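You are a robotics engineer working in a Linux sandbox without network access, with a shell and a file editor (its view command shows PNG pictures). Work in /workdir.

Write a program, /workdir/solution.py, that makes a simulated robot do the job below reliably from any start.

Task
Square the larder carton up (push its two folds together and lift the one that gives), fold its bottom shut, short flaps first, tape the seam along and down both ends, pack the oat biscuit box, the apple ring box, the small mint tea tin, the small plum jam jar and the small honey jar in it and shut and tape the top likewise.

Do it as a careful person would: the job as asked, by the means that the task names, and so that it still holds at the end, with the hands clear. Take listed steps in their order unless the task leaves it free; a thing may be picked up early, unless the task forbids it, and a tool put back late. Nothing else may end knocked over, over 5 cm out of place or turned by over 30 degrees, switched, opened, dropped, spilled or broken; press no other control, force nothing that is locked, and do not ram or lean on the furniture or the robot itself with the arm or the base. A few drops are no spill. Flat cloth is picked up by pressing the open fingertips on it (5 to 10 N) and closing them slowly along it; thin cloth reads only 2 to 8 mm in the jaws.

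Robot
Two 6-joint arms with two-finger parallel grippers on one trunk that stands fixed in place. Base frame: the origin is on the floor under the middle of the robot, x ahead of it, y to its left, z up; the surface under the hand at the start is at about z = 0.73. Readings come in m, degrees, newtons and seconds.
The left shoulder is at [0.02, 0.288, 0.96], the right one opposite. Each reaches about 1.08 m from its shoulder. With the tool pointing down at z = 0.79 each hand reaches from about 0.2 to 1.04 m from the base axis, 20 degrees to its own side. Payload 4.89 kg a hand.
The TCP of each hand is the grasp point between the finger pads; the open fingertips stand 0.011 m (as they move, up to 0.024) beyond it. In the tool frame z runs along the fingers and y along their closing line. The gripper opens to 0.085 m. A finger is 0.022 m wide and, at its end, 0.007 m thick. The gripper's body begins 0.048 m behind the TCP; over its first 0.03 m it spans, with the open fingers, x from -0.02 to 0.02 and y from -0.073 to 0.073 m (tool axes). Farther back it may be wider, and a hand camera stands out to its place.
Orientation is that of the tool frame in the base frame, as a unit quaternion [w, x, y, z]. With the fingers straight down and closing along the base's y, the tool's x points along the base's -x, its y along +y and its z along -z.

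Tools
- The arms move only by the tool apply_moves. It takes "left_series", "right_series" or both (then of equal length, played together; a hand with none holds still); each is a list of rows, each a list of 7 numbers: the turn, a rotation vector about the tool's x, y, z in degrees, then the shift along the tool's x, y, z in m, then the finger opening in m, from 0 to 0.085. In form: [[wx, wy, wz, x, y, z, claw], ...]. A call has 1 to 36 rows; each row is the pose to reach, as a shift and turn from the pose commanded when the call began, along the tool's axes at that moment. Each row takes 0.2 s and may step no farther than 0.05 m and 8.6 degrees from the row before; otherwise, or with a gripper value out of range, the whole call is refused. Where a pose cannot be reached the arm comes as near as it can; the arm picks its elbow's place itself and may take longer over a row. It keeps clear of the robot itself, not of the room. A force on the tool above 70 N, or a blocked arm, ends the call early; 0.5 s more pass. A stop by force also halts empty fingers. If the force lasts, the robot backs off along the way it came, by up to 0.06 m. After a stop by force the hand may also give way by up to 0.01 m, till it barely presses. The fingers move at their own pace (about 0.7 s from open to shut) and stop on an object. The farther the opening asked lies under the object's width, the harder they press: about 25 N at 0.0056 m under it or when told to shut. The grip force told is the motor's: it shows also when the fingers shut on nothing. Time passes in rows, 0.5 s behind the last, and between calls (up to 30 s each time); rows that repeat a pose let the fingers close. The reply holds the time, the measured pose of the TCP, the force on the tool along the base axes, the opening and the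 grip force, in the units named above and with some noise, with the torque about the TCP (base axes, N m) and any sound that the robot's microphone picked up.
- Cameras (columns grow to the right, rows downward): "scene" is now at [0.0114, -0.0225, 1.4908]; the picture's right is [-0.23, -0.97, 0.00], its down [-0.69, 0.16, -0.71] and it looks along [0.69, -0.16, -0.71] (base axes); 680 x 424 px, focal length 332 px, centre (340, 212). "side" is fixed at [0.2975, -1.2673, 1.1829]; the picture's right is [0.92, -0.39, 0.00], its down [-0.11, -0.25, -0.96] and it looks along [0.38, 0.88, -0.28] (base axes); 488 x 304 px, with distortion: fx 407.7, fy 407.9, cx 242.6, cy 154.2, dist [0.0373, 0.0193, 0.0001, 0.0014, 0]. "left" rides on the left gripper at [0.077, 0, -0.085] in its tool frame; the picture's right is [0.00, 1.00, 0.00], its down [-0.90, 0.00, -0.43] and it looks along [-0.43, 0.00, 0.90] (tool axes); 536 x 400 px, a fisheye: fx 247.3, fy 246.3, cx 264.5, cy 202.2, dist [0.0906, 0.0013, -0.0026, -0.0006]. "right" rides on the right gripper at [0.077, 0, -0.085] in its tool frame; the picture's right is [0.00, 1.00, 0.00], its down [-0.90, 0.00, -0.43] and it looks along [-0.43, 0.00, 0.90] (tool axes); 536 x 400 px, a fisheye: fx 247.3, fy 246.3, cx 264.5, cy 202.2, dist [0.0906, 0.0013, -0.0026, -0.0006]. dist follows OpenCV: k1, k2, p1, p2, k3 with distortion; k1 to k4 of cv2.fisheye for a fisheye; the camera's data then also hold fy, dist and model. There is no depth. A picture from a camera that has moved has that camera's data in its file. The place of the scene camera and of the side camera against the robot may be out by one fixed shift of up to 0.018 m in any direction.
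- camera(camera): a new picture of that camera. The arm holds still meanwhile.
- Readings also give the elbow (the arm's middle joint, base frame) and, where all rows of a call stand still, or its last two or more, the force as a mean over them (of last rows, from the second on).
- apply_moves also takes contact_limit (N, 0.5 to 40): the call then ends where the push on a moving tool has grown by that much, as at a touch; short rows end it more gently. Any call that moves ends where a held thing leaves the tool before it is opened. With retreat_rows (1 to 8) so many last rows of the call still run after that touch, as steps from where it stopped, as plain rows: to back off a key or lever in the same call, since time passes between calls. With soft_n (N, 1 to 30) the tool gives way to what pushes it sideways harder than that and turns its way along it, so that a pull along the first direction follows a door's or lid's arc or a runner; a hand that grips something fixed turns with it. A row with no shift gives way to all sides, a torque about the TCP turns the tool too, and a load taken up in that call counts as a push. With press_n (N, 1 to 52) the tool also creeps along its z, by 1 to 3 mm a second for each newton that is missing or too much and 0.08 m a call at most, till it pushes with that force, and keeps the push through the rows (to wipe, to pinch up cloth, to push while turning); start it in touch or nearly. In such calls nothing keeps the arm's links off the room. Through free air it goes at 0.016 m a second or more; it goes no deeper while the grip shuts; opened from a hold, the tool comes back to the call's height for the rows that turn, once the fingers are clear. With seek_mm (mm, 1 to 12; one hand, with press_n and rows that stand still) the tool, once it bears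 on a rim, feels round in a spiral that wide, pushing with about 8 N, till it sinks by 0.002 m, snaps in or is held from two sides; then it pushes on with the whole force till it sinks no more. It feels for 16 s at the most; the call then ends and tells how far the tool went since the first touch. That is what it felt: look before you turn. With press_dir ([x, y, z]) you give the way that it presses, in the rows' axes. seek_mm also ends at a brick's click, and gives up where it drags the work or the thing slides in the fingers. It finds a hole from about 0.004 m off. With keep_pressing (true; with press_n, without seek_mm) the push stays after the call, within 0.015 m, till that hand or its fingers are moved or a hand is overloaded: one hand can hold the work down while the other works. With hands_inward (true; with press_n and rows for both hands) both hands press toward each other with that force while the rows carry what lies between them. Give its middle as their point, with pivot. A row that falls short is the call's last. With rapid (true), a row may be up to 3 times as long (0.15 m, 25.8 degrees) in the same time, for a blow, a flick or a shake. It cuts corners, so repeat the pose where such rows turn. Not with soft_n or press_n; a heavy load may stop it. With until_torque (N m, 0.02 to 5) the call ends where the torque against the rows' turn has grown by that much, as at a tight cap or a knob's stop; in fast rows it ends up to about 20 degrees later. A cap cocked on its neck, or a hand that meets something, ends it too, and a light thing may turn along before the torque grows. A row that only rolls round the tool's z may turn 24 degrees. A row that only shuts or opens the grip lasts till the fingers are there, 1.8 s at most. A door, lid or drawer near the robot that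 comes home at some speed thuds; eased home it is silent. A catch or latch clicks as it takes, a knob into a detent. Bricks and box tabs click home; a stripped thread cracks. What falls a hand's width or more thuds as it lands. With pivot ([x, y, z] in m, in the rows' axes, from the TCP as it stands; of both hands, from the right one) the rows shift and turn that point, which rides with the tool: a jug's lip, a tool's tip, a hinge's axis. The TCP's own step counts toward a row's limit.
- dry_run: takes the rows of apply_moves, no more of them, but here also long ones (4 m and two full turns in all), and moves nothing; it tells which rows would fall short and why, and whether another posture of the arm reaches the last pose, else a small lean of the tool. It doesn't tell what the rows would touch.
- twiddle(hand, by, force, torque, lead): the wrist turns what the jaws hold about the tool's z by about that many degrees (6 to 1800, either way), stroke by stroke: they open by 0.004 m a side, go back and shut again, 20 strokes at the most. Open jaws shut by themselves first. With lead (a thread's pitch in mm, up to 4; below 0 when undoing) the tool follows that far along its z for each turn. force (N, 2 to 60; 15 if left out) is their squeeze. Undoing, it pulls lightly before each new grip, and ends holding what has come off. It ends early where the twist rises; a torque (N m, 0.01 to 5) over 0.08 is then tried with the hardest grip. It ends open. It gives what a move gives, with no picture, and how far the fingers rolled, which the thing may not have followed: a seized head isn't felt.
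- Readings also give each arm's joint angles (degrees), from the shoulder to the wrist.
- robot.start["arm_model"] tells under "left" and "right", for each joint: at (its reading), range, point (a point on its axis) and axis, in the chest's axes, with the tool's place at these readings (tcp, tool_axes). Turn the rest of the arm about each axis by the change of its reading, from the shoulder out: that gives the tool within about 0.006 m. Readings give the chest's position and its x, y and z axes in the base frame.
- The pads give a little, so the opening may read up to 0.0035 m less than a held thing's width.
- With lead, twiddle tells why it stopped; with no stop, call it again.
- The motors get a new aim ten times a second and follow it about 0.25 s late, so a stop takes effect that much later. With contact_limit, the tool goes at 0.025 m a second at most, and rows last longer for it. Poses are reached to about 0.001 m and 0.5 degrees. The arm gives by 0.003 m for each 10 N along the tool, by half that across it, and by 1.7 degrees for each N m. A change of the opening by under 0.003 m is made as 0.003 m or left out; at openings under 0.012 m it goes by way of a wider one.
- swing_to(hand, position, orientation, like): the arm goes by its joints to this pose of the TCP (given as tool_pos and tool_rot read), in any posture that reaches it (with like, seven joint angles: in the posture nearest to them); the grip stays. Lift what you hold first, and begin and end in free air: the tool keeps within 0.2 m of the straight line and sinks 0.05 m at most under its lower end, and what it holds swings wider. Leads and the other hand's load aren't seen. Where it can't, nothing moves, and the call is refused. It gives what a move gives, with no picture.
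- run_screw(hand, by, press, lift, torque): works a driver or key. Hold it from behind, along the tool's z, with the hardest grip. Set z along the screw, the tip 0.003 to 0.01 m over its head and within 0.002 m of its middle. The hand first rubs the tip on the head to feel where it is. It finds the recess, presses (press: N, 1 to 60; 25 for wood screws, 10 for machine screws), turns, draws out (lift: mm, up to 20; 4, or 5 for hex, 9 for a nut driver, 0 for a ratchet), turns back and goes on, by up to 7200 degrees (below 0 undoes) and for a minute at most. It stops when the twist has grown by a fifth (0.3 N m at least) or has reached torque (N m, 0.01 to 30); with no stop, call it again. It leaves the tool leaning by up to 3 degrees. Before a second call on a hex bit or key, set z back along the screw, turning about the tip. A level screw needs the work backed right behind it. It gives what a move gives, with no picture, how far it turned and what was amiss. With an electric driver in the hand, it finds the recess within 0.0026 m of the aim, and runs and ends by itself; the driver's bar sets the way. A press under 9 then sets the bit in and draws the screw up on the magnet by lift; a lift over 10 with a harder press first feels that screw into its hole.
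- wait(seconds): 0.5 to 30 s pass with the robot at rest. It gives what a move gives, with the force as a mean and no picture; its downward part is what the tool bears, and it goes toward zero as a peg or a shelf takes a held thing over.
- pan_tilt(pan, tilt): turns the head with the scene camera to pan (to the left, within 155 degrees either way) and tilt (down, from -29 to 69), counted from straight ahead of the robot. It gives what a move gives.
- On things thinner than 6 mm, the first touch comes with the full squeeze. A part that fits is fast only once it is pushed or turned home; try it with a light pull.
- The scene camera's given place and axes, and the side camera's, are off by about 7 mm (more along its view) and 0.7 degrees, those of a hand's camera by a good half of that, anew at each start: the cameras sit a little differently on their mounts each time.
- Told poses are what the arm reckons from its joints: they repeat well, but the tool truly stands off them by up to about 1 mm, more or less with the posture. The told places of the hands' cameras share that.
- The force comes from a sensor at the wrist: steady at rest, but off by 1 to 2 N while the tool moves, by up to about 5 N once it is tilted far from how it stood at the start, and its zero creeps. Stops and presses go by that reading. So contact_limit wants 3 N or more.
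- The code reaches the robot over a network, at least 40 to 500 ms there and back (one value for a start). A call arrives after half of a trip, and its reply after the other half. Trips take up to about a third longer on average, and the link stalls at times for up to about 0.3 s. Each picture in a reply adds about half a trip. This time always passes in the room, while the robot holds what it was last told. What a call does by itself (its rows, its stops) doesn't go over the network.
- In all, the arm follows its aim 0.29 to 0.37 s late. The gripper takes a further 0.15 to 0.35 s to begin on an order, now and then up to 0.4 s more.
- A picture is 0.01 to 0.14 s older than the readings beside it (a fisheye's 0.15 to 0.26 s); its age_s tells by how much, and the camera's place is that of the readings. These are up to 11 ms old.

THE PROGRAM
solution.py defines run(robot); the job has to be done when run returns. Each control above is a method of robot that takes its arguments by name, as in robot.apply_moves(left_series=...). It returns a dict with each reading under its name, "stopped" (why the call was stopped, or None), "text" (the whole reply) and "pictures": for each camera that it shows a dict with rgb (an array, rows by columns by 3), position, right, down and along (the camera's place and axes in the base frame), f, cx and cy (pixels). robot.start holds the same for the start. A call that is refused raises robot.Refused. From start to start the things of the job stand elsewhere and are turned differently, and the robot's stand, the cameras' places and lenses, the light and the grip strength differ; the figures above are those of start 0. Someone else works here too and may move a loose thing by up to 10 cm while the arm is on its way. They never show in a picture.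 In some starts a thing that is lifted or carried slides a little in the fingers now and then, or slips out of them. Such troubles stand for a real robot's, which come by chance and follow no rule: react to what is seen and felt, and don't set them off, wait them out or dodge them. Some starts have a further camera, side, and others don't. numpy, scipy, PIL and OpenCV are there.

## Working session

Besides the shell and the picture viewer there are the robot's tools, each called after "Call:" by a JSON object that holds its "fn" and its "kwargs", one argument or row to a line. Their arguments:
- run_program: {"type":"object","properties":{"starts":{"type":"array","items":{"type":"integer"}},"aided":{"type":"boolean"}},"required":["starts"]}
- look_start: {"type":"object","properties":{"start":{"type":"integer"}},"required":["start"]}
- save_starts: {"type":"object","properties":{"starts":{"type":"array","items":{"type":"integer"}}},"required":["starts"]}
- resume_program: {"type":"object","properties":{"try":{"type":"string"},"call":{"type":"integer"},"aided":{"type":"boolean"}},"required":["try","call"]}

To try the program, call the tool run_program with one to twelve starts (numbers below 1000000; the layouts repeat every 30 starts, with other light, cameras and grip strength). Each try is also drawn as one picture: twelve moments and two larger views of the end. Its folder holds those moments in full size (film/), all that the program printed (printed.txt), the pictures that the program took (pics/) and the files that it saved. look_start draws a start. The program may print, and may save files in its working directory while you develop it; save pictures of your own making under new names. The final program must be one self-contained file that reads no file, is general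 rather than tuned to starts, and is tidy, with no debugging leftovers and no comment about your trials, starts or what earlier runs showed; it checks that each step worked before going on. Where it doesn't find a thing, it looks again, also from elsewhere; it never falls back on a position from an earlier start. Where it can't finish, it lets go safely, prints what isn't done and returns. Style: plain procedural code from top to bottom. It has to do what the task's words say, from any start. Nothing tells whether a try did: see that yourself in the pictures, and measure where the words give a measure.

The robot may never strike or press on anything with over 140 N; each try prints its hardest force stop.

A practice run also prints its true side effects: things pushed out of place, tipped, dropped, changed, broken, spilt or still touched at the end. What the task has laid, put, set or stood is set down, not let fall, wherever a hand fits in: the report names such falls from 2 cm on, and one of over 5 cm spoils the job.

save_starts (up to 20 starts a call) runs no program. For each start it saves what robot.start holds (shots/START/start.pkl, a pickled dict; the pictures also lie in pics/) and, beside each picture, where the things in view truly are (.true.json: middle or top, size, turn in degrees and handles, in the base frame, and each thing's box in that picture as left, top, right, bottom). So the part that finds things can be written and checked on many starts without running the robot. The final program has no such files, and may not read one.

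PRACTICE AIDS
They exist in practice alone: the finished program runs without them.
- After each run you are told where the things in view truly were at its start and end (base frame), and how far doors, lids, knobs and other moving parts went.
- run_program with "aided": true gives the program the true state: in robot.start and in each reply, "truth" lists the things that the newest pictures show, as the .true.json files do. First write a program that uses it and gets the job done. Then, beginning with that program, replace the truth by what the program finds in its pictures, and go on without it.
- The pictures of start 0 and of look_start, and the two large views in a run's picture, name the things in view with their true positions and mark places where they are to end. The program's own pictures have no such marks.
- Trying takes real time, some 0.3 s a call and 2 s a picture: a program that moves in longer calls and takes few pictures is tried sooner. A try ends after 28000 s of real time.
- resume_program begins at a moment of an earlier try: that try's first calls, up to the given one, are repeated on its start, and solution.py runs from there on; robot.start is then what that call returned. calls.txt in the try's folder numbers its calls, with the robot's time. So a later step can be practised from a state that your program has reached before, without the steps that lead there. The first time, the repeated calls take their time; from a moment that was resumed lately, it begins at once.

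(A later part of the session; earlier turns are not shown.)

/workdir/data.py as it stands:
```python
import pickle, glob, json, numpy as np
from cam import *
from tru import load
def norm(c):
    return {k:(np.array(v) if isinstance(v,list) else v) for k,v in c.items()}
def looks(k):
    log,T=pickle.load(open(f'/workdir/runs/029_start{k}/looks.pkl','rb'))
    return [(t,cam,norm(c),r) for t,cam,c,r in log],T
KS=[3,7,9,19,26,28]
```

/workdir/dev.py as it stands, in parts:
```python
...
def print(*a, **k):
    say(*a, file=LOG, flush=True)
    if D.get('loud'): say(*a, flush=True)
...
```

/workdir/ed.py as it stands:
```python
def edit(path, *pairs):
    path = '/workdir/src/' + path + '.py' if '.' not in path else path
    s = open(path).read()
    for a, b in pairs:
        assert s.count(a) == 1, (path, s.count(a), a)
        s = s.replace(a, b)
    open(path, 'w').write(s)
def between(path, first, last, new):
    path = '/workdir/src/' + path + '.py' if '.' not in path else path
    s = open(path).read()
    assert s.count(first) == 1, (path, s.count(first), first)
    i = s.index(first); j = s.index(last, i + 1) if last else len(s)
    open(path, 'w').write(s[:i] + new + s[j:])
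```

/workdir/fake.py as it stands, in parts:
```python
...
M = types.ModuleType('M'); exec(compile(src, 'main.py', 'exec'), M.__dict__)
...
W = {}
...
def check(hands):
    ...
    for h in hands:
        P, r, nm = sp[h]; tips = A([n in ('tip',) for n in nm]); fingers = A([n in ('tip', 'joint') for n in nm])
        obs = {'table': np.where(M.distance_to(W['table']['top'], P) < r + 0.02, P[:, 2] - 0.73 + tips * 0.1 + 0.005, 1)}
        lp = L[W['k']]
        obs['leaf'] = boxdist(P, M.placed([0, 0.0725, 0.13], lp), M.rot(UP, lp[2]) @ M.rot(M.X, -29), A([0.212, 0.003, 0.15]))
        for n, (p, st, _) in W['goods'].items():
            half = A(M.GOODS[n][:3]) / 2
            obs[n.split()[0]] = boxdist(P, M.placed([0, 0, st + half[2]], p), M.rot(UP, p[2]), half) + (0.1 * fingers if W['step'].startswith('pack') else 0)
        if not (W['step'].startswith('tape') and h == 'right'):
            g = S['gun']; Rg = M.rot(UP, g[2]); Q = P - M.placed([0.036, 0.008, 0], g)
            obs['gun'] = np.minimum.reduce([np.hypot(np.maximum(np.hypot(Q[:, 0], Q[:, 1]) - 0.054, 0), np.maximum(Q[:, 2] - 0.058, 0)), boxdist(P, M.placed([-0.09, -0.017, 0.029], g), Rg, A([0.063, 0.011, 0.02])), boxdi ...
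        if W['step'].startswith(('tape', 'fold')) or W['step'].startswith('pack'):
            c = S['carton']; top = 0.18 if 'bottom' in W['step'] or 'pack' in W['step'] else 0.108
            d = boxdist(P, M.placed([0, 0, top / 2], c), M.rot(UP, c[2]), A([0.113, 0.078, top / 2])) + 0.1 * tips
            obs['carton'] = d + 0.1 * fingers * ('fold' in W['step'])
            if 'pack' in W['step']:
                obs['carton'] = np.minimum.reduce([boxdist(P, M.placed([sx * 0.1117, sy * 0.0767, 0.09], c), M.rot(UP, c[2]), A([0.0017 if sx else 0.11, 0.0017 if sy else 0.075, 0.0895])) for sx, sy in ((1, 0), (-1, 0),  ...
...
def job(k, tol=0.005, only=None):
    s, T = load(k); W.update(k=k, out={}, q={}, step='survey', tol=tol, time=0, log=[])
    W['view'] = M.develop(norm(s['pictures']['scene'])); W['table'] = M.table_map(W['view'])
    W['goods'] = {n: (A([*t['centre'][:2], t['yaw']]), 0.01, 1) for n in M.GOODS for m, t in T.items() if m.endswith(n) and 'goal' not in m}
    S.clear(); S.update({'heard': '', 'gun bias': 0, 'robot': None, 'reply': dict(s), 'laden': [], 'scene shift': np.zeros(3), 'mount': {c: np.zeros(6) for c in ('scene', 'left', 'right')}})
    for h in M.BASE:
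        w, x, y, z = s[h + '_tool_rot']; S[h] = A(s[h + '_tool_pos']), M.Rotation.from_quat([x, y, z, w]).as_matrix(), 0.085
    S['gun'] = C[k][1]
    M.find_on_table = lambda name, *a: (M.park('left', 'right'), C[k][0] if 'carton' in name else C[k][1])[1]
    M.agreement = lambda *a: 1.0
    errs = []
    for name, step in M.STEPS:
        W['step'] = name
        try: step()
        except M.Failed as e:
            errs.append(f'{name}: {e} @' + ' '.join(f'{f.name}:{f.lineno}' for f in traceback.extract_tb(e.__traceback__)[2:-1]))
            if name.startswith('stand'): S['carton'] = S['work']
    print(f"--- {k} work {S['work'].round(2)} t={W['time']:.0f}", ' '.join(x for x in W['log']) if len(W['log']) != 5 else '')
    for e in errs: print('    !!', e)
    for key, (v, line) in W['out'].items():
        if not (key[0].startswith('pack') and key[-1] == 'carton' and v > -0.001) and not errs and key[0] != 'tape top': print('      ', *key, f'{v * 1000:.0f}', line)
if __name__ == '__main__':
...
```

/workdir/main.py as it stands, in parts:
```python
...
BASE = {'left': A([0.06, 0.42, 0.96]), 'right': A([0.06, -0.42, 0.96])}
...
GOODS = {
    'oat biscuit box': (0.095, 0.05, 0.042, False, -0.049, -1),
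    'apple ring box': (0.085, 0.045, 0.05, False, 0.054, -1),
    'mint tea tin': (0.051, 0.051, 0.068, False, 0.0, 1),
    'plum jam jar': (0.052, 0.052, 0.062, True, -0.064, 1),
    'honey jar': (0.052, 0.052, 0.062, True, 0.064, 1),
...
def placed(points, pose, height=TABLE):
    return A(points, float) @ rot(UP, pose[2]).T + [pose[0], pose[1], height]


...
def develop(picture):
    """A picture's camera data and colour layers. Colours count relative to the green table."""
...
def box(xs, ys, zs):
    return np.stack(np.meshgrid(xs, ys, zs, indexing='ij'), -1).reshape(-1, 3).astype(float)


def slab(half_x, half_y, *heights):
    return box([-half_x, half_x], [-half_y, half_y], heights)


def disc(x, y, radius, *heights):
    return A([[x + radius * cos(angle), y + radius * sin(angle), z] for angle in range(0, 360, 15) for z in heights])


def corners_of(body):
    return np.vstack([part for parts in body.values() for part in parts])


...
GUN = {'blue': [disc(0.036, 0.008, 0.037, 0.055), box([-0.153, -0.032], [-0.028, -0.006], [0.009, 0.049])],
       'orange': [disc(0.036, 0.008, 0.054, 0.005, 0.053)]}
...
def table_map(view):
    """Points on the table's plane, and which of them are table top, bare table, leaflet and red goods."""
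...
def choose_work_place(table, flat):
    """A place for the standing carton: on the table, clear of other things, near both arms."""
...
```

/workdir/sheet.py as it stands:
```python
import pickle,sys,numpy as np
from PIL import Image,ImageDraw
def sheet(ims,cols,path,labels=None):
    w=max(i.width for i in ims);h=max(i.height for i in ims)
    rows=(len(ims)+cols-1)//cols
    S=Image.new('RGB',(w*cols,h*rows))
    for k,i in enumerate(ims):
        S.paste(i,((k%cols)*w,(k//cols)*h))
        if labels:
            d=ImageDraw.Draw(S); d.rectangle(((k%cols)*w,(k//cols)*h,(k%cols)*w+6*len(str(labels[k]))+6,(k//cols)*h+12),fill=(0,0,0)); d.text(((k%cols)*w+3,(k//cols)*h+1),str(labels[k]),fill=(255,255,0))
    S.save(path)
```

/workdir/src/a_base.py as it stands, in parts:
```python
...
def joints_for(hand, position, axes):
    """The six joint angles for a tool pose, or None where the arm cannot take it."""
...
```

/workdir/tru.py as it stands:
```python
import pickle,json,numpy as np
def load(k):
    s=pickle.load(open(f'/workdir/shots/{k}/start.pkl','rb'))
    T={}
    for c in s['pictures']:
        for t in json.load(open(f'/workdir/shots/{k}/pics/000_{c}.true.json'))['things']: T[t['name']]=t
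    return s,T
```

View /tmp/v.png

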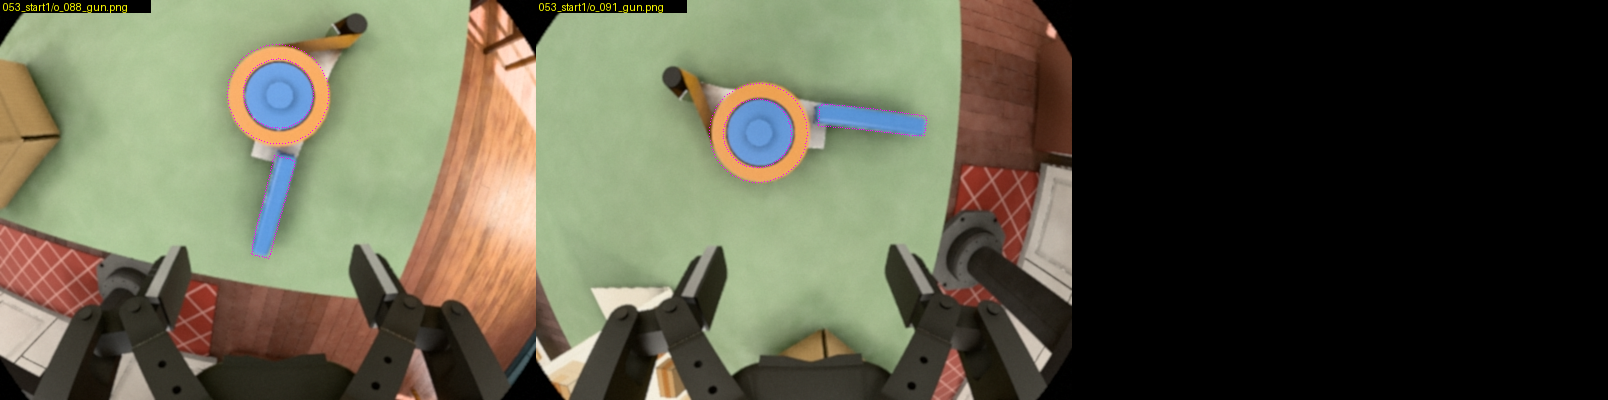

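```bash
cd /workdir && python3 - <<'EOF'
import glob
from sheet import *
fs=sorted(glob.glob('runs/053_start3/o_12*_fail_*'))+sorted(glob.glob('runs/053_start2/o_31*_fail_*'))
ims=[Image.open(f).convert('RGB') for f in fs]
ims=[i.crop((150,30,600,330)).resize((536,400),Image.LANCZOS) if 'scene' in f else i for i,f in zip(ims,fs)]
sheet(ims,3,'/tmp/v.png',[f[5:] for f in fs])
import numpy as np, cv2
for k,pat in ((1,'o_088'),(3,'o_088'),(4,'o_*_gun'),(5,'o_*_gun'),(6,'o_*_gun'),(8,'o_*_gun'),(9,'o_*_gun'),(2,'o_*_gun')):
    f=sorted(glob.glob(f'runs/053_start{k}/{pat}*'))[0]
    rgb=np.log(np.array(Image.open(f).convert('RGB')).astype(np.float32)+4)
    red, blue, light = rgb[..., 0] - rgb[..., 1], rgb[..., 2] - rgb[..., 1], rgb[..., 1]
    green = (red < 0.02) & (red > -0.3) & (blue < -0.12) & (blue > -0.45) & (light > 3.6)
    u=[np.median(l[green]) for l in (red,blue,light)]
    red-=u[0]; blue-=u[1]
    m=np.zeros(red.shape,bool); m[30:270,180:380]=1
    b=m&(blue-red>0.4)&(light>4)&(red<0); o=m&(red>0.25)&(blue<-0.1)&(light>4.3)
    print(k,np.round(u,2),'blue',np.percentile((blue-red)[b],[20,50,80]).round(2),'orange red',np.percentile(red[o],[20,50,80]).round(2),'blue',np.percentile(blue[o],[20,50,80]).round(2))
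EOF
grep -h " gun: " runs/053_start*/log.txt | awk '{print $NF, $(NF-1)}' | tr '\n' ';'
```

```text
1 [-0.12 -0.26  5.26] blue [0.8  0.84 0.91] orange red [0.44 0.47 0.48] blue [-0.3  -0.24 -0.21]
3 [-0.09 -0.31  5.  ] blue [0.89 0.93 0.99] orange red [0.49 0.52 0.53] blue [-0.56 -0.49 -0.39]
4 [-0.14 -0.2   5.19] blue [0.81 0.85 0.91] orange red [0.46 0.49 0.5 ] blue [-0.41 -0.36 -0.3 ]
5 [-0.14 -0.29  5.05] blue [0.87 0.95 1.01] orange red [0.5  0.53 0.55] blue [-0.67 -0.6  -0.45]
6 [-0.15 -0.25  5.13] blue [0.77 0.84 0.93] orange red [0.45 0.49 0.52] blue [-0.5  -0.4  -0.25]
8 [-0.11 -0.25  5.07] blue [0.79 0.88 0.95] orange red [0.47 0.51 0.52] blue [-0.54 -0.45 -0.33]
9 [-0.14 -0.22  4.96] blue [0.9  0.96 1.02] orange red [0.5  0.54 0.55] blue [-0.58 -0.52 -0.41]
2 [-0.1  -0.3   4.91] blue [0.91 0.96 1.02] orange red [0.49 0.53 0.54] blue [-0.65 -0.59 -0.45]
0.3886 -1.6];0.4774 -1.6];0.3507 -2.4];0.3971 -2.0];0.3909 -1.7];0.4754 -1.3];0.3513 -2.2];0.4021 -2.0];0.3962 -1.7];0.4699 -1.4];0.3467 -2.2];0.395 -1.9];0.9197 6.9];0.9214 4.4];0.03625 40.9];0.02775 35.8];0.01276 34.0];0.03313 36.1];0.8431 -15.9];0.5813 -8.4];0.6614 -8.3];0.5684 -6.4];0.6592 -6.3];0.8918 -0.1545];0.8974 0.2909];0.6821 0.205];0.7624 3.7];0.8018 7.2];0.784 8.8];0.9179 0.3109];
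```

View /tmp/v.png

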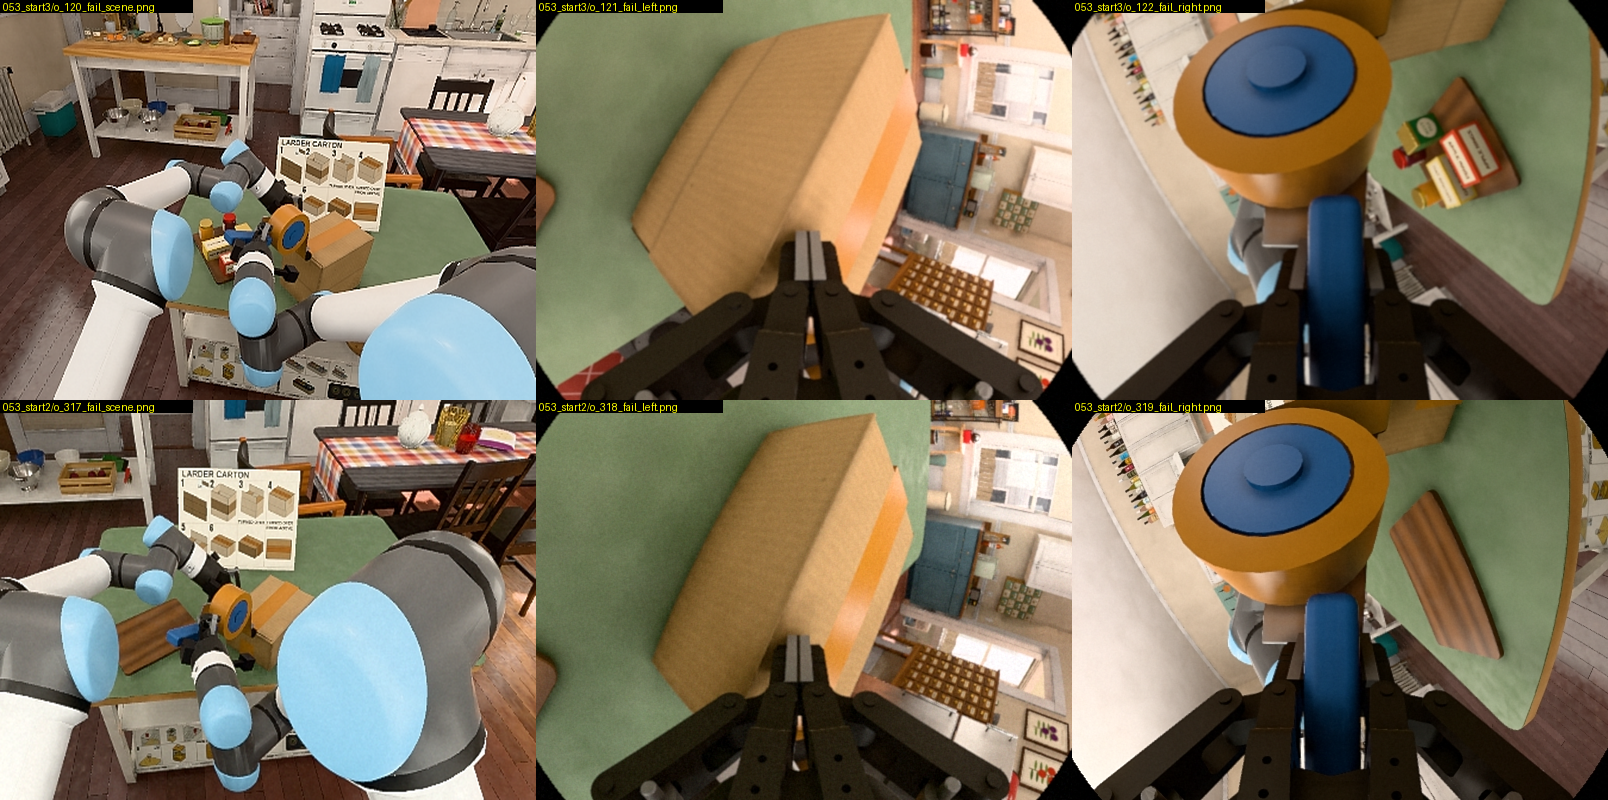

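```bash
cd /workdir && sed -n '119,146p' runs/053_start3/calls.txt | cut -c1-200; ls runs/053_start3/film
```

```text
119 394.3 s apply_moves
120 394.4 s camera
121 394.8 s camera
122 395.1 s camera
123 396.8 s apply_moves
124 403.2 s apply_moves
125 403.3 s camera
126 408.3 s apply_moves
127 412.2 s apply_moves
128 420.2 s apply_moves
129 423.3 s apply_moves
130 425.4 s apply_moves
131 427.0 s apply_moves
132 428.5 s apply_moves
133 436.4 s apply_moves
134 437.4 s apply_moves
135 442.9 s apply_moves
136 443.0 s camera
137 447.0 s apply_moves
138 447.1 s camera
139 447.4 s camera
140 447.7 s camera
141 448.9 s apply_moves
142 449.8 s apply_moves
143 449.9 s camera
144 450.3 s camera
145 450.6 s camera
146 451.7 s apply_moves
00_0s.png
01_18s.png
02_37s.png
03_64s.png
04_87s.png
05_120s.png
06_163s.png
07_216s.png
08_272s.png
09_353s.png
10_420s.png
11_452s.png
```

View /workdir/runs/053_start3/film.png

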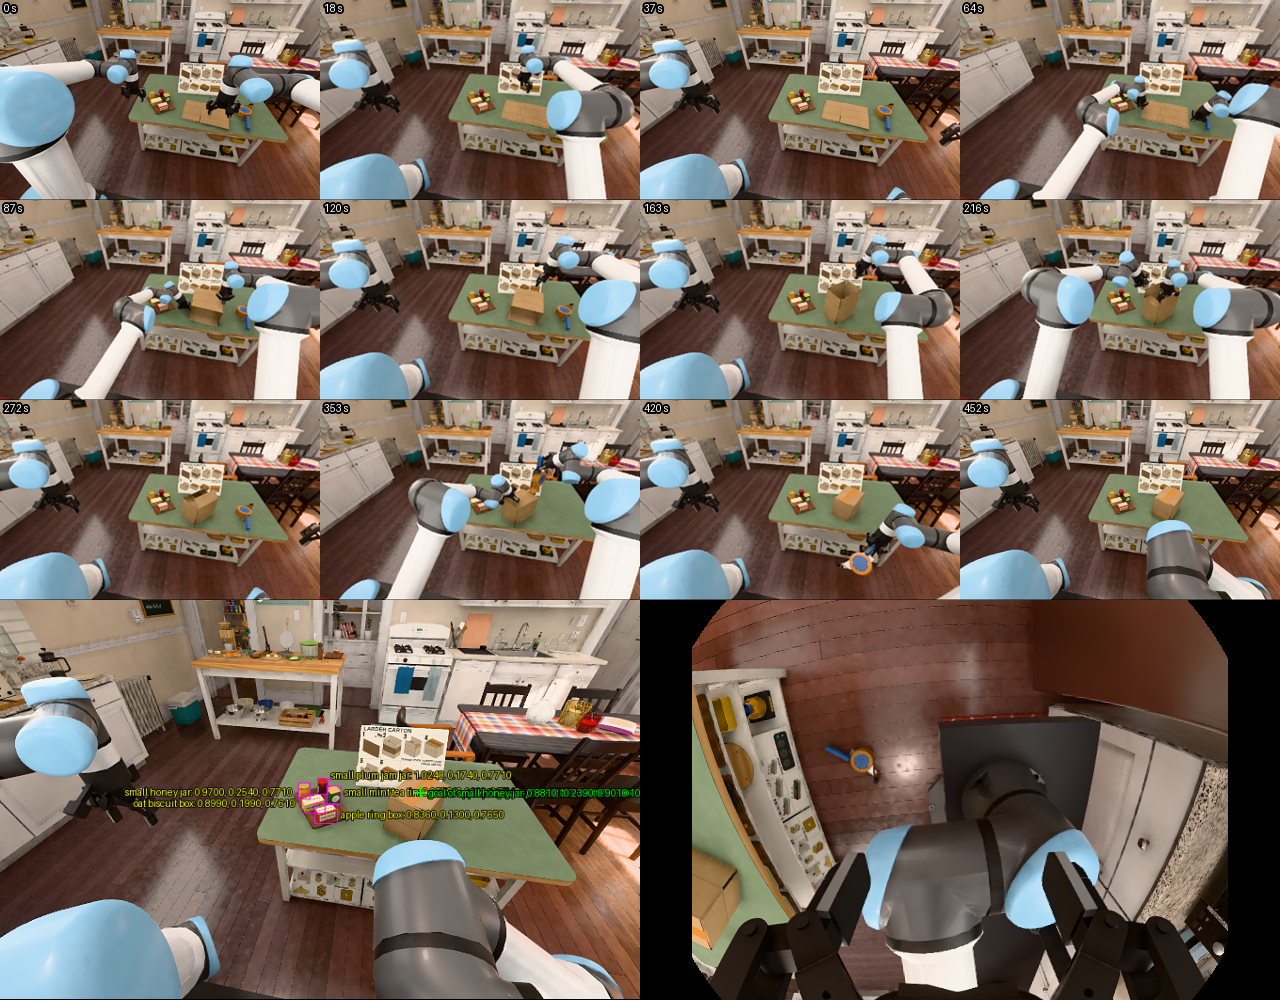

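```bash
cd /workdir && sed -n '/== fold the short top/,$p' runs/053_start9/log.txt | cut -c1-200 | grep -v moved| head -30; echo; grep -h -A1 "short flaps held\|half shut" runs/053_start[124568]/log.txt | grep "held\|half" | awk '{printf "%s %s; ", $(NF-4), $(NF-3)}'; echo; for k in 1 2 3 4 5 6 8 9; do grep -A8 "== fold the long" runs/053_start$k/log.txt | grep "truth [a-z]" | cut -c1-100; done; grep -h "short flaps:" runs/053_start*/log.txt | cut -c1-80
```

```text
== fold the short top flaps (call 301, 1045s, cpu 32)
  #303 1050s carton: [0.7326 -0.1178 -44.9 0.0401] 0.9172 
     truth bbf=90 btf=0 bw=91 ftf=1 ltf=0 lw=89 rbf=90 rtf=-0 rw=89 [0.788, -0.061, 0.782] -45.0 90
  #308 1077s short flaps: [-2.2 -2.1 3.5] [-0.8 -0.1 4.0] 
== fold the long top flaps (call 311, 1087s, cpu 32)
  #314 1098s carton: [0.7324 -0.1175 -45.0 -0.0841 62.3 66.2] 0.9386 
     truth bbf=90 btf=0 bw=91 ftf=1 ltf=63 lw=89 rbf=90 rtf=64 rw=89 [0.788, -0.061, 0.782] -45.0 90
  #316 1110s short flaps held: 2.7 [-0.6 0.2 3.2] 
  #319 1120s edge of a long flap: 8.0 [-2.6 -1.7 7.9] 
  #320 1126s long flap half shut: -0.2 [-1.5 -1.4 -0.3] 
FAILED at #320 fold the long top flaps: Failed('long flap half shut: the push is -0 N') @fold_long_flaps:754 expect_push:702
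     truth bbf=90 btf=0 bw=91 fbf=90 ftf=9 ltf=94 lw=89 rtf=94 rw=89 [0.788, -0.061, 0.782] -45.0 90
  #329 1148s carton: [0.7324 -0.1172 -44.7 0.2356 64.4 68.7] 0.6935 
     truth bbf=90 btf=0 bw=91 ftf=9 ltf=76 lw=89 rbf=90 rtf=68 rw=89 [0.788, -0.061, 0.782] -45.0 90
  #331 1160s short flaps held: 3.0 [-0.4 0.9 3.3] 
  #334 1170s edge of a long flap: 4.9 [-3.1 -1.1 5.2] 
  #335 1175s long flap half shut: -0.1 [-1.3 -1.8 0.2] 
FAILED at #335 fold the long top flaps: Failed('long flap half shut: the push is -0 N') @fold_long_flaps:754 expect_push:702
     truth bbf=90 btf=0 bw=91 fbf=90 ftf=11 ltf=94 lw=89 rtf=94 rw=89 [0.788, -0.061, 0.782] -45.0 90
  #344 1197s carton: [0.7324 -0.1174 -44.7 0.2155 66.2 70.1] 0.6857 
     truth bbf=90 btf=0 bw=91 ftf=11 ltf=79 lw=89 rbf=90 rtf=73 rw=89 [0.788, -0.061, 0.782] -45.0 90
  #346 1209s short flaps held: 3.7 [-0.8 0.2 3.5] 
  #349 1219s edge of a long flap: 6.5 [-3.1 -1.0 5.7] 
  #350 1224s long flap half shut: 6.1 [-1.4 -1.4 5.3] 
  #352 1233s long flap shut: 0.8 [-2.2 -2.4 0] 
FAILED at #352 fold the long top flaps: Failed('long flap shut: the push is 1 N') @fold_long_flaps:758 expect_push:702
     truth bbf=90 btf=0 bw=91 fbf=90 ftf=24 lbf=90 ltf=84 lw=89 rtf=82 [0.788, -0.061, 0.782] -45.0 90

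held: 2.1; shut: 6.5; shut: 6.4; held: 2.8; shut: 6.3; shut: 7.3; held: 3.1; shut: 4.7; shut: 5.1; held: 3.1; shut: 7.8; shut: 6.0; held: 3.7; shut: 7.2; shut: 7.1; held: 2.5; shut: 6.7; shut: 7.0; held: 3.7; shut: 5.8; shut: 4.7; held: 3.5; shut: 6.3; shut: 6.0; held: 3.0; shut: 6.4; shut: 4.9; held: 2.6; shut: 7.7; shut: 8.4; held: 2.9; shut: 4.6; shut: 6.9; 
     truth bbf=0 btf=0 bw=92 fbf=0 lbf=80 ltf=0 lw=88 rbf=62 rw=88 [0.891, -0.045, 0.856] 134.0 90
     truth bbf=-2 btf=0 bw=93 fbf=-0 ftf=1 lbf=74 ltf=-0 lw=87 rbf=64 [0.841, -0.166, 0.856] 134.0 9
     truth bbf=90 btf=0 bw=90 ftf=1 ltf=63 lw=90 rbf=90 rtf=64 rw=90 [0.85, -0.173, 0.782] -45.0 90
     truth bbf=-2 btf=0 bw=92 fbf=-0 lbf=72 ltf=0 lw=88 rbf=65 rw=88 [0.891, -0.115, 0.856] 135.0 90
     truth bbf=-1 btf=0 bw=92 fbf=0 lbf=78 ltf=-0 lw=88 rbf=65 rw=88 [0.698, -0.083, 0.856] 135.0 90
     truth bbf=90 btf=-0 bw=90 ftf=1 ltf=62 lw=90 rbf=90 rtf=64 rw=90 [0.703, -0.083, 0.782] -45.0 9
     truth bbf=-2 btf=0 bw=93 fbf=-0 lbf=75 ltf=-0 lw=87 rbf=64 rw=87 [0.829, -0.165, 0.856] 134.0 9
     truth bbf=90 btf=-0 bw=90 ftf=1 ltf=63 lw=90 rbf=90 rtf=63 rw=90 [0.838, -0.173, 0.782] -45.0 9
     truth bbf=-1 btf=0 bw=93 fbf=0 ftf=1 lbf=77 ltf=-0 lw=87 rbf=63 [0.769, -0.032, 0.856] 135.0 90
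     truth bbf=90 btf=0 bw=90 ftf=1 ltf=62 lw=90 rbf=90 rtf=63 rw=90 [0.789, -0.052, 0.782] -45.0 90
     truth bbf=0 btf=0 bw=91 fbf=0 lbf=79 ltf=-0 lw=89 rbf=62 rw=89 [0.837, -0.122, 0.856] 135.0 90
     truth bbf=90 btf=-0 bw=90 ftf=1 ltf=64 lw=90 rbf=90 rtf=64 rw=90 [0.848, -0.127, 0.782] -45.0 9
     truth bbf=-0 btf=1 bw=92 fbf=0 lbf=75 ltf=0 lw=88 rbf=66 rw=88 [0.788, -0.062, 0.856] 135.0 90
     truth bbf=-0 btf=1 bw=92 fbf=0 ftf=1 lbf=95 lw=88 rbf=94 rw=88 [0.788, -0.062, 0.856] 135.0 90
     truth bbf=-0 btf=1 bw=92 fbf=0 lbf=75 ltf=0 lw=88 rbf=66 rw=88 [0.788, -0.063, 0.856] 135.0 90
     truth bbf=90 btf=0 bw=91 ftf=1 ltf=63 lw=89 rbf=90 rtf=64 rw=89 [0.788, -0.061, 0.782] -45.0 90
     truth bbf=90 btf=0 bw=91 fbf=90 ftf=9 ltf=94 lw=89 rtf=94 rw=89 [0.788, -0.061, 0.782] -45.0 90
  #57 184s short flaps: [0.1 0.1 2.0] [-3.2 3.0 6.2] 
  #56 178s short flaps: [0 2.7 2.0] [-0.3 0.7 5.4] 
  #254 828s short flaps: [0.1 2.6 3.2] [-0.8 1.0 3.9] 
  #57 180s short flaps: [-1.3 0.6 4.4] [-1.3 1.2 5.8] 
  #57 182s short flaps: [-0.1 -0.7 2.7] [-1.0 1.7 5.6] 
  #276 942s short flaps: [-0.2 -1.6 4.5] [-1.0 0.4 5.6] 
  #56 176s short flaps: [-0.4 -0.4 3.9] [-0.5 1.3 5.4] 
  #333 1016s short flaps: [-0.4 -0.3 4.1] [-0.4 -0.8 5.2] 
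  #57 184s short flaps: [0.5 0.1 4.1] [-0.8 2.0 6.0] 
  #330 1085s short flaps: [1.2 0.5 4.5] [-0.8 -1.2 3.9] 
  #57 181s short flaps: [0.3 0 3.9] [-1.5 0.7 6.5] 
  #300 982s short flaps: [-0.7 -0.3 9.3] [0.2 -0.6 3.9] 
  #57 200s short flaps: [-2.3 -0.9 2.3] [-0.3 0.7 5.6] 
  #308 1077s short flaps: [-2.2 -2.1 3.5] [-0.8 -0.1 4.0] 
```

```bash
cd /workdir && python3 - <<'EOF'
import glob
from sheet import *
fs=sorted(glob.glob('runs/053_start9/o_32[1-3]_fail_*'))+sorted(glob.glob('runs/053_start9/o_35[3-5]_fail_*'))
ims=[Image.open(f).convert('RGB') for f in fs]
ims=[i.crop((220,80,490,281)).resize((536,400),Image.LANCZOS) if 'scene' in f else i for i,f in zip(ims,fs)]
sheet(ims,3,'/tmp/v.png',[f[5:] for f in fs])
EOF
grep -h "edge of a long" runs/053_start*/log.txt | awk '{printf "%s %s %s %s; ", $(NF-3), $(NF-2), $(NF-1), $NF}'; head -3 runs/053_start9/log.txt
```

```text
7.3 [-0.3 0.5 7.2]; 8.3 [-0.7 -0.2 8.7]; 7.2 [0.1 1.2 6.4]; 7.7 [-0.3 2.3 7.0]; 7.6 [-1.3 2.8 7.9]; 9.7 [-0.4 2.4 9.1]; 9.8 [-1.8 0.4 12.2]; 11.4 [-1.4 -0.2 12.6]; 12.4 [0 0.1 12.1]; 11.4 [-1.6 0.3 11.5]; 5.9 [-0.6 -0.2 7.2]; 6.8 [0.2 -1.0 8.1]; 9.2 [-0.3 -0.5 9.9]; 9.0 [-0.6 -0.6 9.9]; 7.2 [-1.3 -0.2 7.4]; 7.2 [-0.7 0 7.7]; 7.3 [0.7 0.3 8.5]; 8.2 [-0.1 0.8 9.6]; 7.2 [0.7 0.9 8.0]; 8.2 [0.5 0.7 8.7]; 5.5 [0.8 -0.3 6.9]; 7.2 [-0.3 0.2 7.4]; 12.4 [-0.8 1.9 12.8]; 13.0 [-1.7 2.3 13.3]; 11.1 [-2.5 -1.4 10.6]; 11.5 [-2.4 -1.3 11.0]; 8.0 [-2.6 -1.7 7.9]; 4.9 [-3.1 -1.1 5.2]; 6.5 [-3.1 -1.0 5.7]; == find the carton, the tape gun and the goods (call 0, 0s, cpu 0)
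  #10 30s calibration: [0.7479 -0.1143 -57.5] [3.2 2.7 -2.7] [0.7682 -0.8625 0.0437] (0.9964 0.8595 0.9043) (0.9731 0.7877 0.7925) 
  #13 37s survey: [0.752 -0.5457 -0.2468] [0.74 -0.12 -45.0] [0.8123 0.1723 0] 
```

View /tmp/v.png

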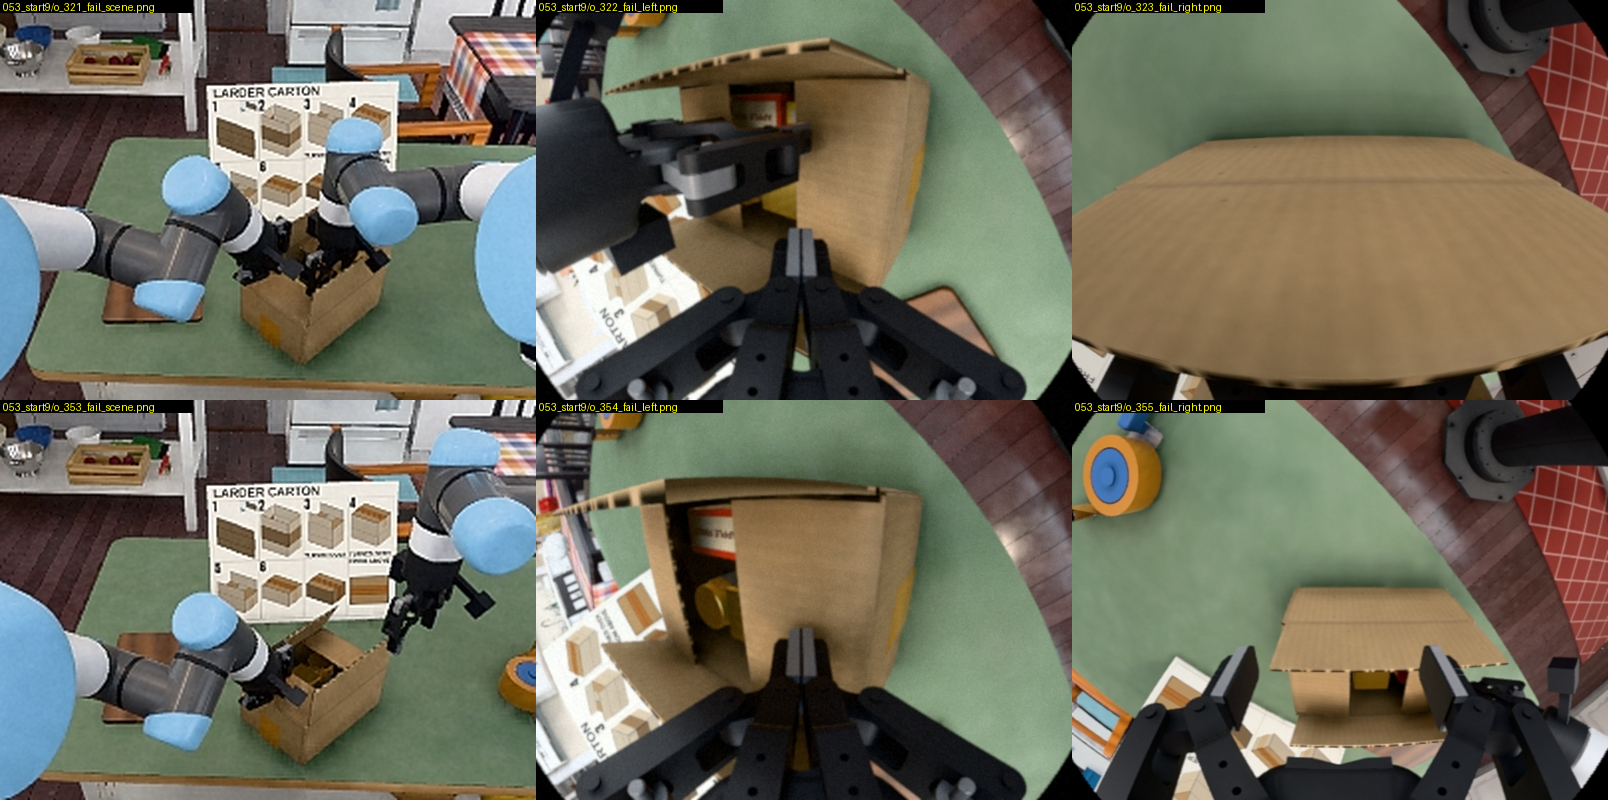

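```bash
cd /workdir && cat > lay.py <<'EOF'
import sys, pickle, numpy as np, cv2
from PIL import Image
import main as M
from tru import load
from data import norm
from sheet import sheet
A=np.array
C, L = pickle.load(open('coarse.pkl', 'rb')), pickle.load(open('leaf.pkl', 'rb'))
ims=[]
for k in map(int, sys.argv[1:]):
    s,T=load(k); view=M.develop(norm(s['pictures']['scene'])); t=M.table_map(view)
    im=np.full((100,160,3),40,np.uint8); im[t['top']]=(110,110,110); im[t['bare']]=(90,150,90); im[t['leaflet']]=(230,230,230)
    Z=4; im=cv2.resize(im,None,fx=Z,fy=Z,interpolation=cv2.INTER_NEAREST)
    def poly(P,c):
        q=((A(P)[:,:2]-[0.3,-0.9])*100*Z+Z/2)[:,::-1].astype(np.int32); cv2.polylines(im,[cv2.convexHull(q)],True,c,1)
    w=M.choose_work_place(t,C[k][0])
    poly(M.placed(M.slab(.113,.078,0),w),(255,0,255)); poly(M.placed(M.corners_of(M.FLAT_CARTON),C[k][0]),(255,200,0))
    for p in M.GUN['blue']+M.GUN['orange']+[M.disc(.142,-.051,.012,0)]: poly(M.placed(p,C[k][1]),(0,120,255))
    poly(M.placed(M.box([-.212,.212],[0,.145],[0]),L[k]),(255,0,0))
    for n in M.GOODS:
        for m,x in T.items():
            if m.endswith(n) and 'goal' not in m: poly(M.placed(M.slab(M.GOODS[n][0]/2,M.GOODS[n][1]/2,0),[*x['centre'][:2],x['yaw']]),(255,255,0) if 'box' in n else (0,255,255))
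    for h in M.BASE: poly(M.disc(*M.BASE[h][:2],0.92,0),(255,255,255))
    ims.append(Image.fromarray(im[::-1,::-1][:-40,60:-20].copy()))
sheet(ims,3,'/tmp/v.png',sys.argv[1:])
EOF
python3 lay.py 7 26 21 28 16 23
```

```text
(no output)
```

View /tmp/v.png

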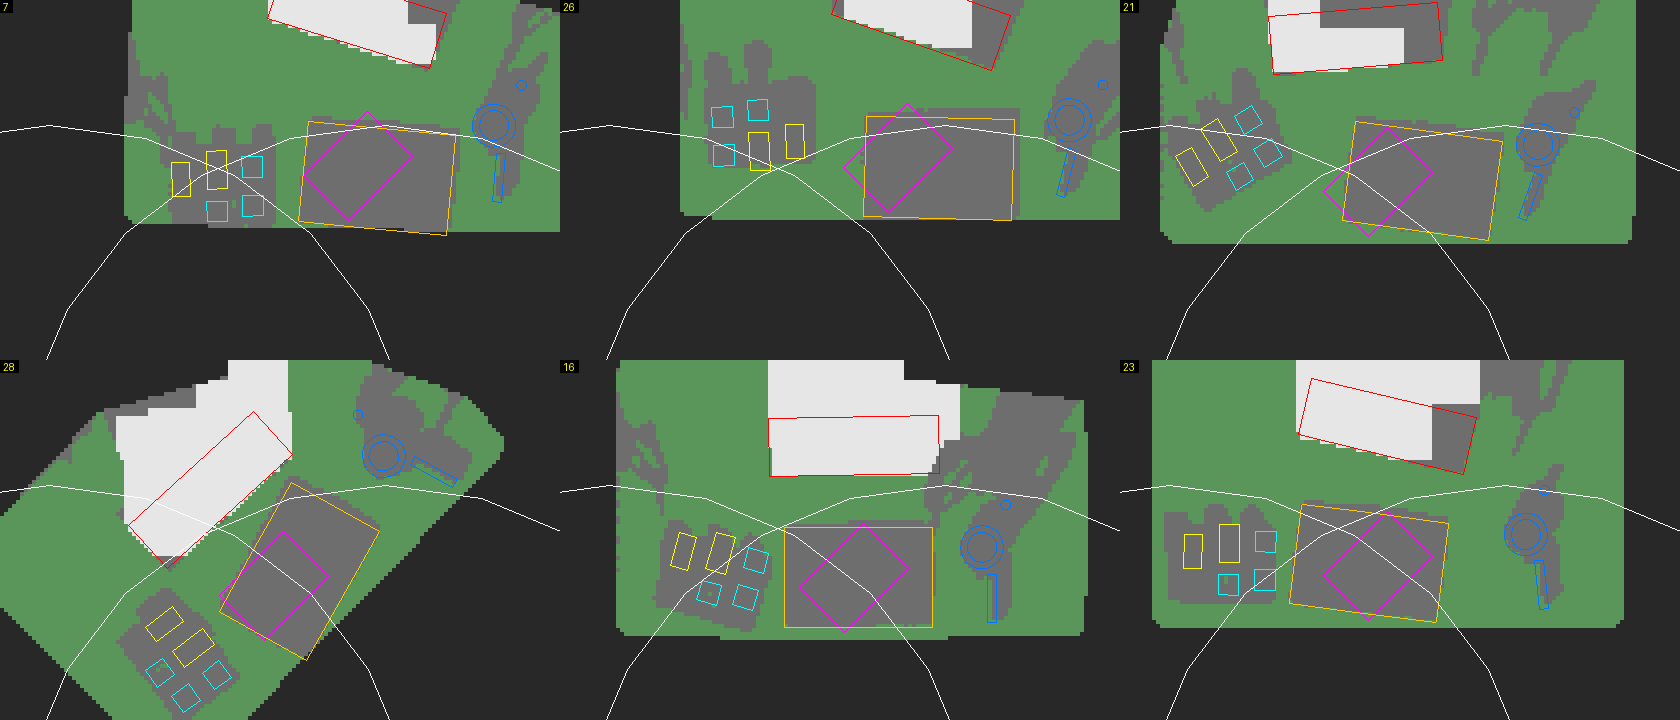

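```bash
cd /workdir && cat > /tmp/dbg.py <<'EOF'
import sys; sys.path.insert(0,'/workdir')
import fake, numpy as np
from fake import M, S, W
np.set_printoptions(suppress=True, precision=2, linewidth=200)
f0=M.first_in_reach
def fir(hand, choices, aims_for):
    choices=list(choices)
    try: return f0(hand, choices, aims_for)
    except M.Failed:
        if W['step'] not in W.setdefault('seen',set()):
            W['seen'].add(W['step'])
            print('  no reach in', W['step'], hand)
            for c in choices[::max(1,len(choices)//5)]:
                js=[M.joints_for(hand,*a[:2]) for a in aims_for(c)]
                js=js if len(js)<4 else [js[0],js[len(js)//2],js[-3],js[-1]]
                print('    ',c if np.isscalar(c) else '', *[None if j is None else j.round().astype(int) for j in js])
        raise
M.first_in_reach=fir
for k in map(int,sys.argv[1:]):
    W['seen']=set(); fake.job(k)
EOF
python3 - <<'EOF'
from ed import edit
edit('fake.py', ("W['step'].startswith('tape') and h", "W['step'].startswith('tape') and h"), ("if name.startswith('stand')", "if name.startswith('stand')"),
 ("key[0] != 'tape top'", "key[0] != 'tape the top'"), ("{'heard': '', ", "{'put down': {}, 'heard': '', "))
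EOF
python3 /tmp/dbg.py 7 21 28 2>&1 | cut -c1-200
```

```text
  no reach in tape the bottom left
     50 None None
     46 None None
     42 None None
     38 None None
     34 None None
     30 None None
     26 None None
     22 None None
     18 None None
  no reach in tip the carton over right
     0 None None None
     10 None None None
     20 None None None
     30 None None None
     40 None None None
     50 None None None
     60 [-27  77  16  69  29 167] None None
  no reach in tape the top left
     50 None None
     46 None None
     42 None None
     38 None None
     34 None None
     30 None None
     26 None None
     22 None None
     18 [  26   86    7  135   64 -116] [  26   87    8  136   64 -116]
--- 7 work [  0.88  -0.35 -45.  ] t=861 
    !! tape the bottom: the left hand cannot reach @tape_seam:983 hold_beside_seam:898 fir:8
    !! tip the carton over: the right hand cannot reach @fir:8
    !! tape the top: the left hand cannot reach @tape_seam:983 hold_beside_seam:898 fir:8
  no reach in tape the bottom right
     0.0 [ -14   54   96  192   93 -176] [ -15   43   72  122   90 -176] [ -16   65   17   60   89 -177] [-20  32  64  48  91 179]
     0.04 [ -14   54   96  192   93 -176] [ -15   41   77  125   90 -176] [ -16   54   40   70   89 -177] [-20  32  64  48  91 179]
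     0.08 [ -14   54   96  192   93 -176] [ -16   38   82  127   90 -177] [ -17   46   53   76   89 -178] [-20  32  64  48  91 179]
     0.12 [ -14   54   96  192   93 -176] [ -16   35   86  129   90 -177] [ -17   40   64   81   89 -178] [-20  32  64  48  91 179]
     0.16 [ -14   54   96  192   93 -176] [ -16   33   91  130   90 -177] [ -18   34   74   85   90 -179] [-20  32  64  48  91 179]
     0.2 [ -14   54   96  192   93 -176] [ -17   30   95  132   90 -178] [ -19   29   82   88   90 -180] [-20  32  64  48  91 179]
     0.24 [ -14   54   96  192   93 -176] [ -17   28   99  134   90 -178] [-20  24  90  91  90 180] [-20  32  64  48  91 179]
  no reach in tape the top right
     0.0 [ -14   54   96  192   93 -176] [ -15   43   72  122   90 -176] [ -16   65   17   60   89 -177] [-20  32  64  48  91 179]
     0.04 [ -14   54   96  192   93 -176] [ -15   41   77  125   90 -176] [ -16   54   40   70   89 -177] [-20  32  64  48  91 179]
     0.08 [ -14   54   96  192   93 -176] [ -16   38   82  127   90 -177] [ -17   46   53   76   89 -178] [-20  32  64  48  91 179]
     0.12 [ -14   54   96  192   93 -176] [ -16   35   86  129   90 -177] [ -17   40   64   81   89 -178] [-20  32  64  48  91 179]
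     0.16 [ -14   54   96  192   93 -176] [ -16   33   91  130   90 -177] [ -18   34   74   85   90 -179] [-20  32  64  48  91 179]
     0.2 [ -14   54   96  192   93 -176] [ -17   30   95  132   90 -178] [ -19   29   82   88   90 -180] [-20  32  64  48  91 179]
     0.24 [ -14   54   96  192   93 -176] [ -17   28   99  134   90 -178] [-20  24  90  91  90 180] [-20  32  64  48  91 179]
--- 21 work [  0.84  -0.1  -45.  ] t=995 oat:l oat:r app:l app:r min:l min:r plu:l plu:r hon:l hon:r
    !! tape the bottom: the tape gun is out of reach @
    !! tape the top: the tape gun is out of reach @
  no reach in stand it bottom up right
     10 [-30  32 122 150  10 175] [ -28   39  122  166   10 -175] [ -22   49  114  199   13 -142]
     14 [-30  31 122 151  14 178] [ -28   37  122  163   14 -175] [ -21   44  116  189   16 -150]
     18 [ -29   29  122  151   18 -180] [ -28   35  121  162   18 -174] [ -21   41  116  182   20 -154]
     22 [ -29   27  122  151   22 -178] [ -27   33  121  160   22 -174] [ -20   38  116  176   24 -157]
     26 [ -28   26  121  150   26 -177] [ -26   31  121  158   26 -173] [ -19   36  116  171   28 -158]
     30 [ -27   24  120  149   30 -175] [ -25   29  120  156   30 -172] [ -19   34  116  167   32 -159]
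  no reach in tape the bottom right
     0.0 [-23  89   6 101  48  98] None None [ -2  19  89  81 132 127]
     0.04 [-23  89   6 101  48  98] None None [ -2  19  89  81 132 127]
     0.08 [-23  89   6 101  48  98] None None [ -2  19  89  81 132 127]
     0.12 [-23  89   6 101  48  98] [-15  70  20  91  83 104] [ -8  75   1  67 111 112] [ -2  19  89  81 132 127]
     0.16 [-23  89   6 101  48  98] [-15  63  33  98  83 103] [ -8  58  36  85 111 112] [ -2  19  89  81 132 127]
     0.2 [-23  89   6 101  48  98] [-16  59  42 102  83 103] [ -8  50  50  92 111 112] [ -2  19  89  81 132 127]
     0.24 [-23  89   6 101  48  98] [-16  55  50 106  83 103] [ -8  43  62  97 112 112] [ -2  19  89  81 132 127]
--- 28 work [  0.73  -0.14 -45.  ] t=1004 
    !! stand it bottom up: the right hand cannot reach @fir:8
```

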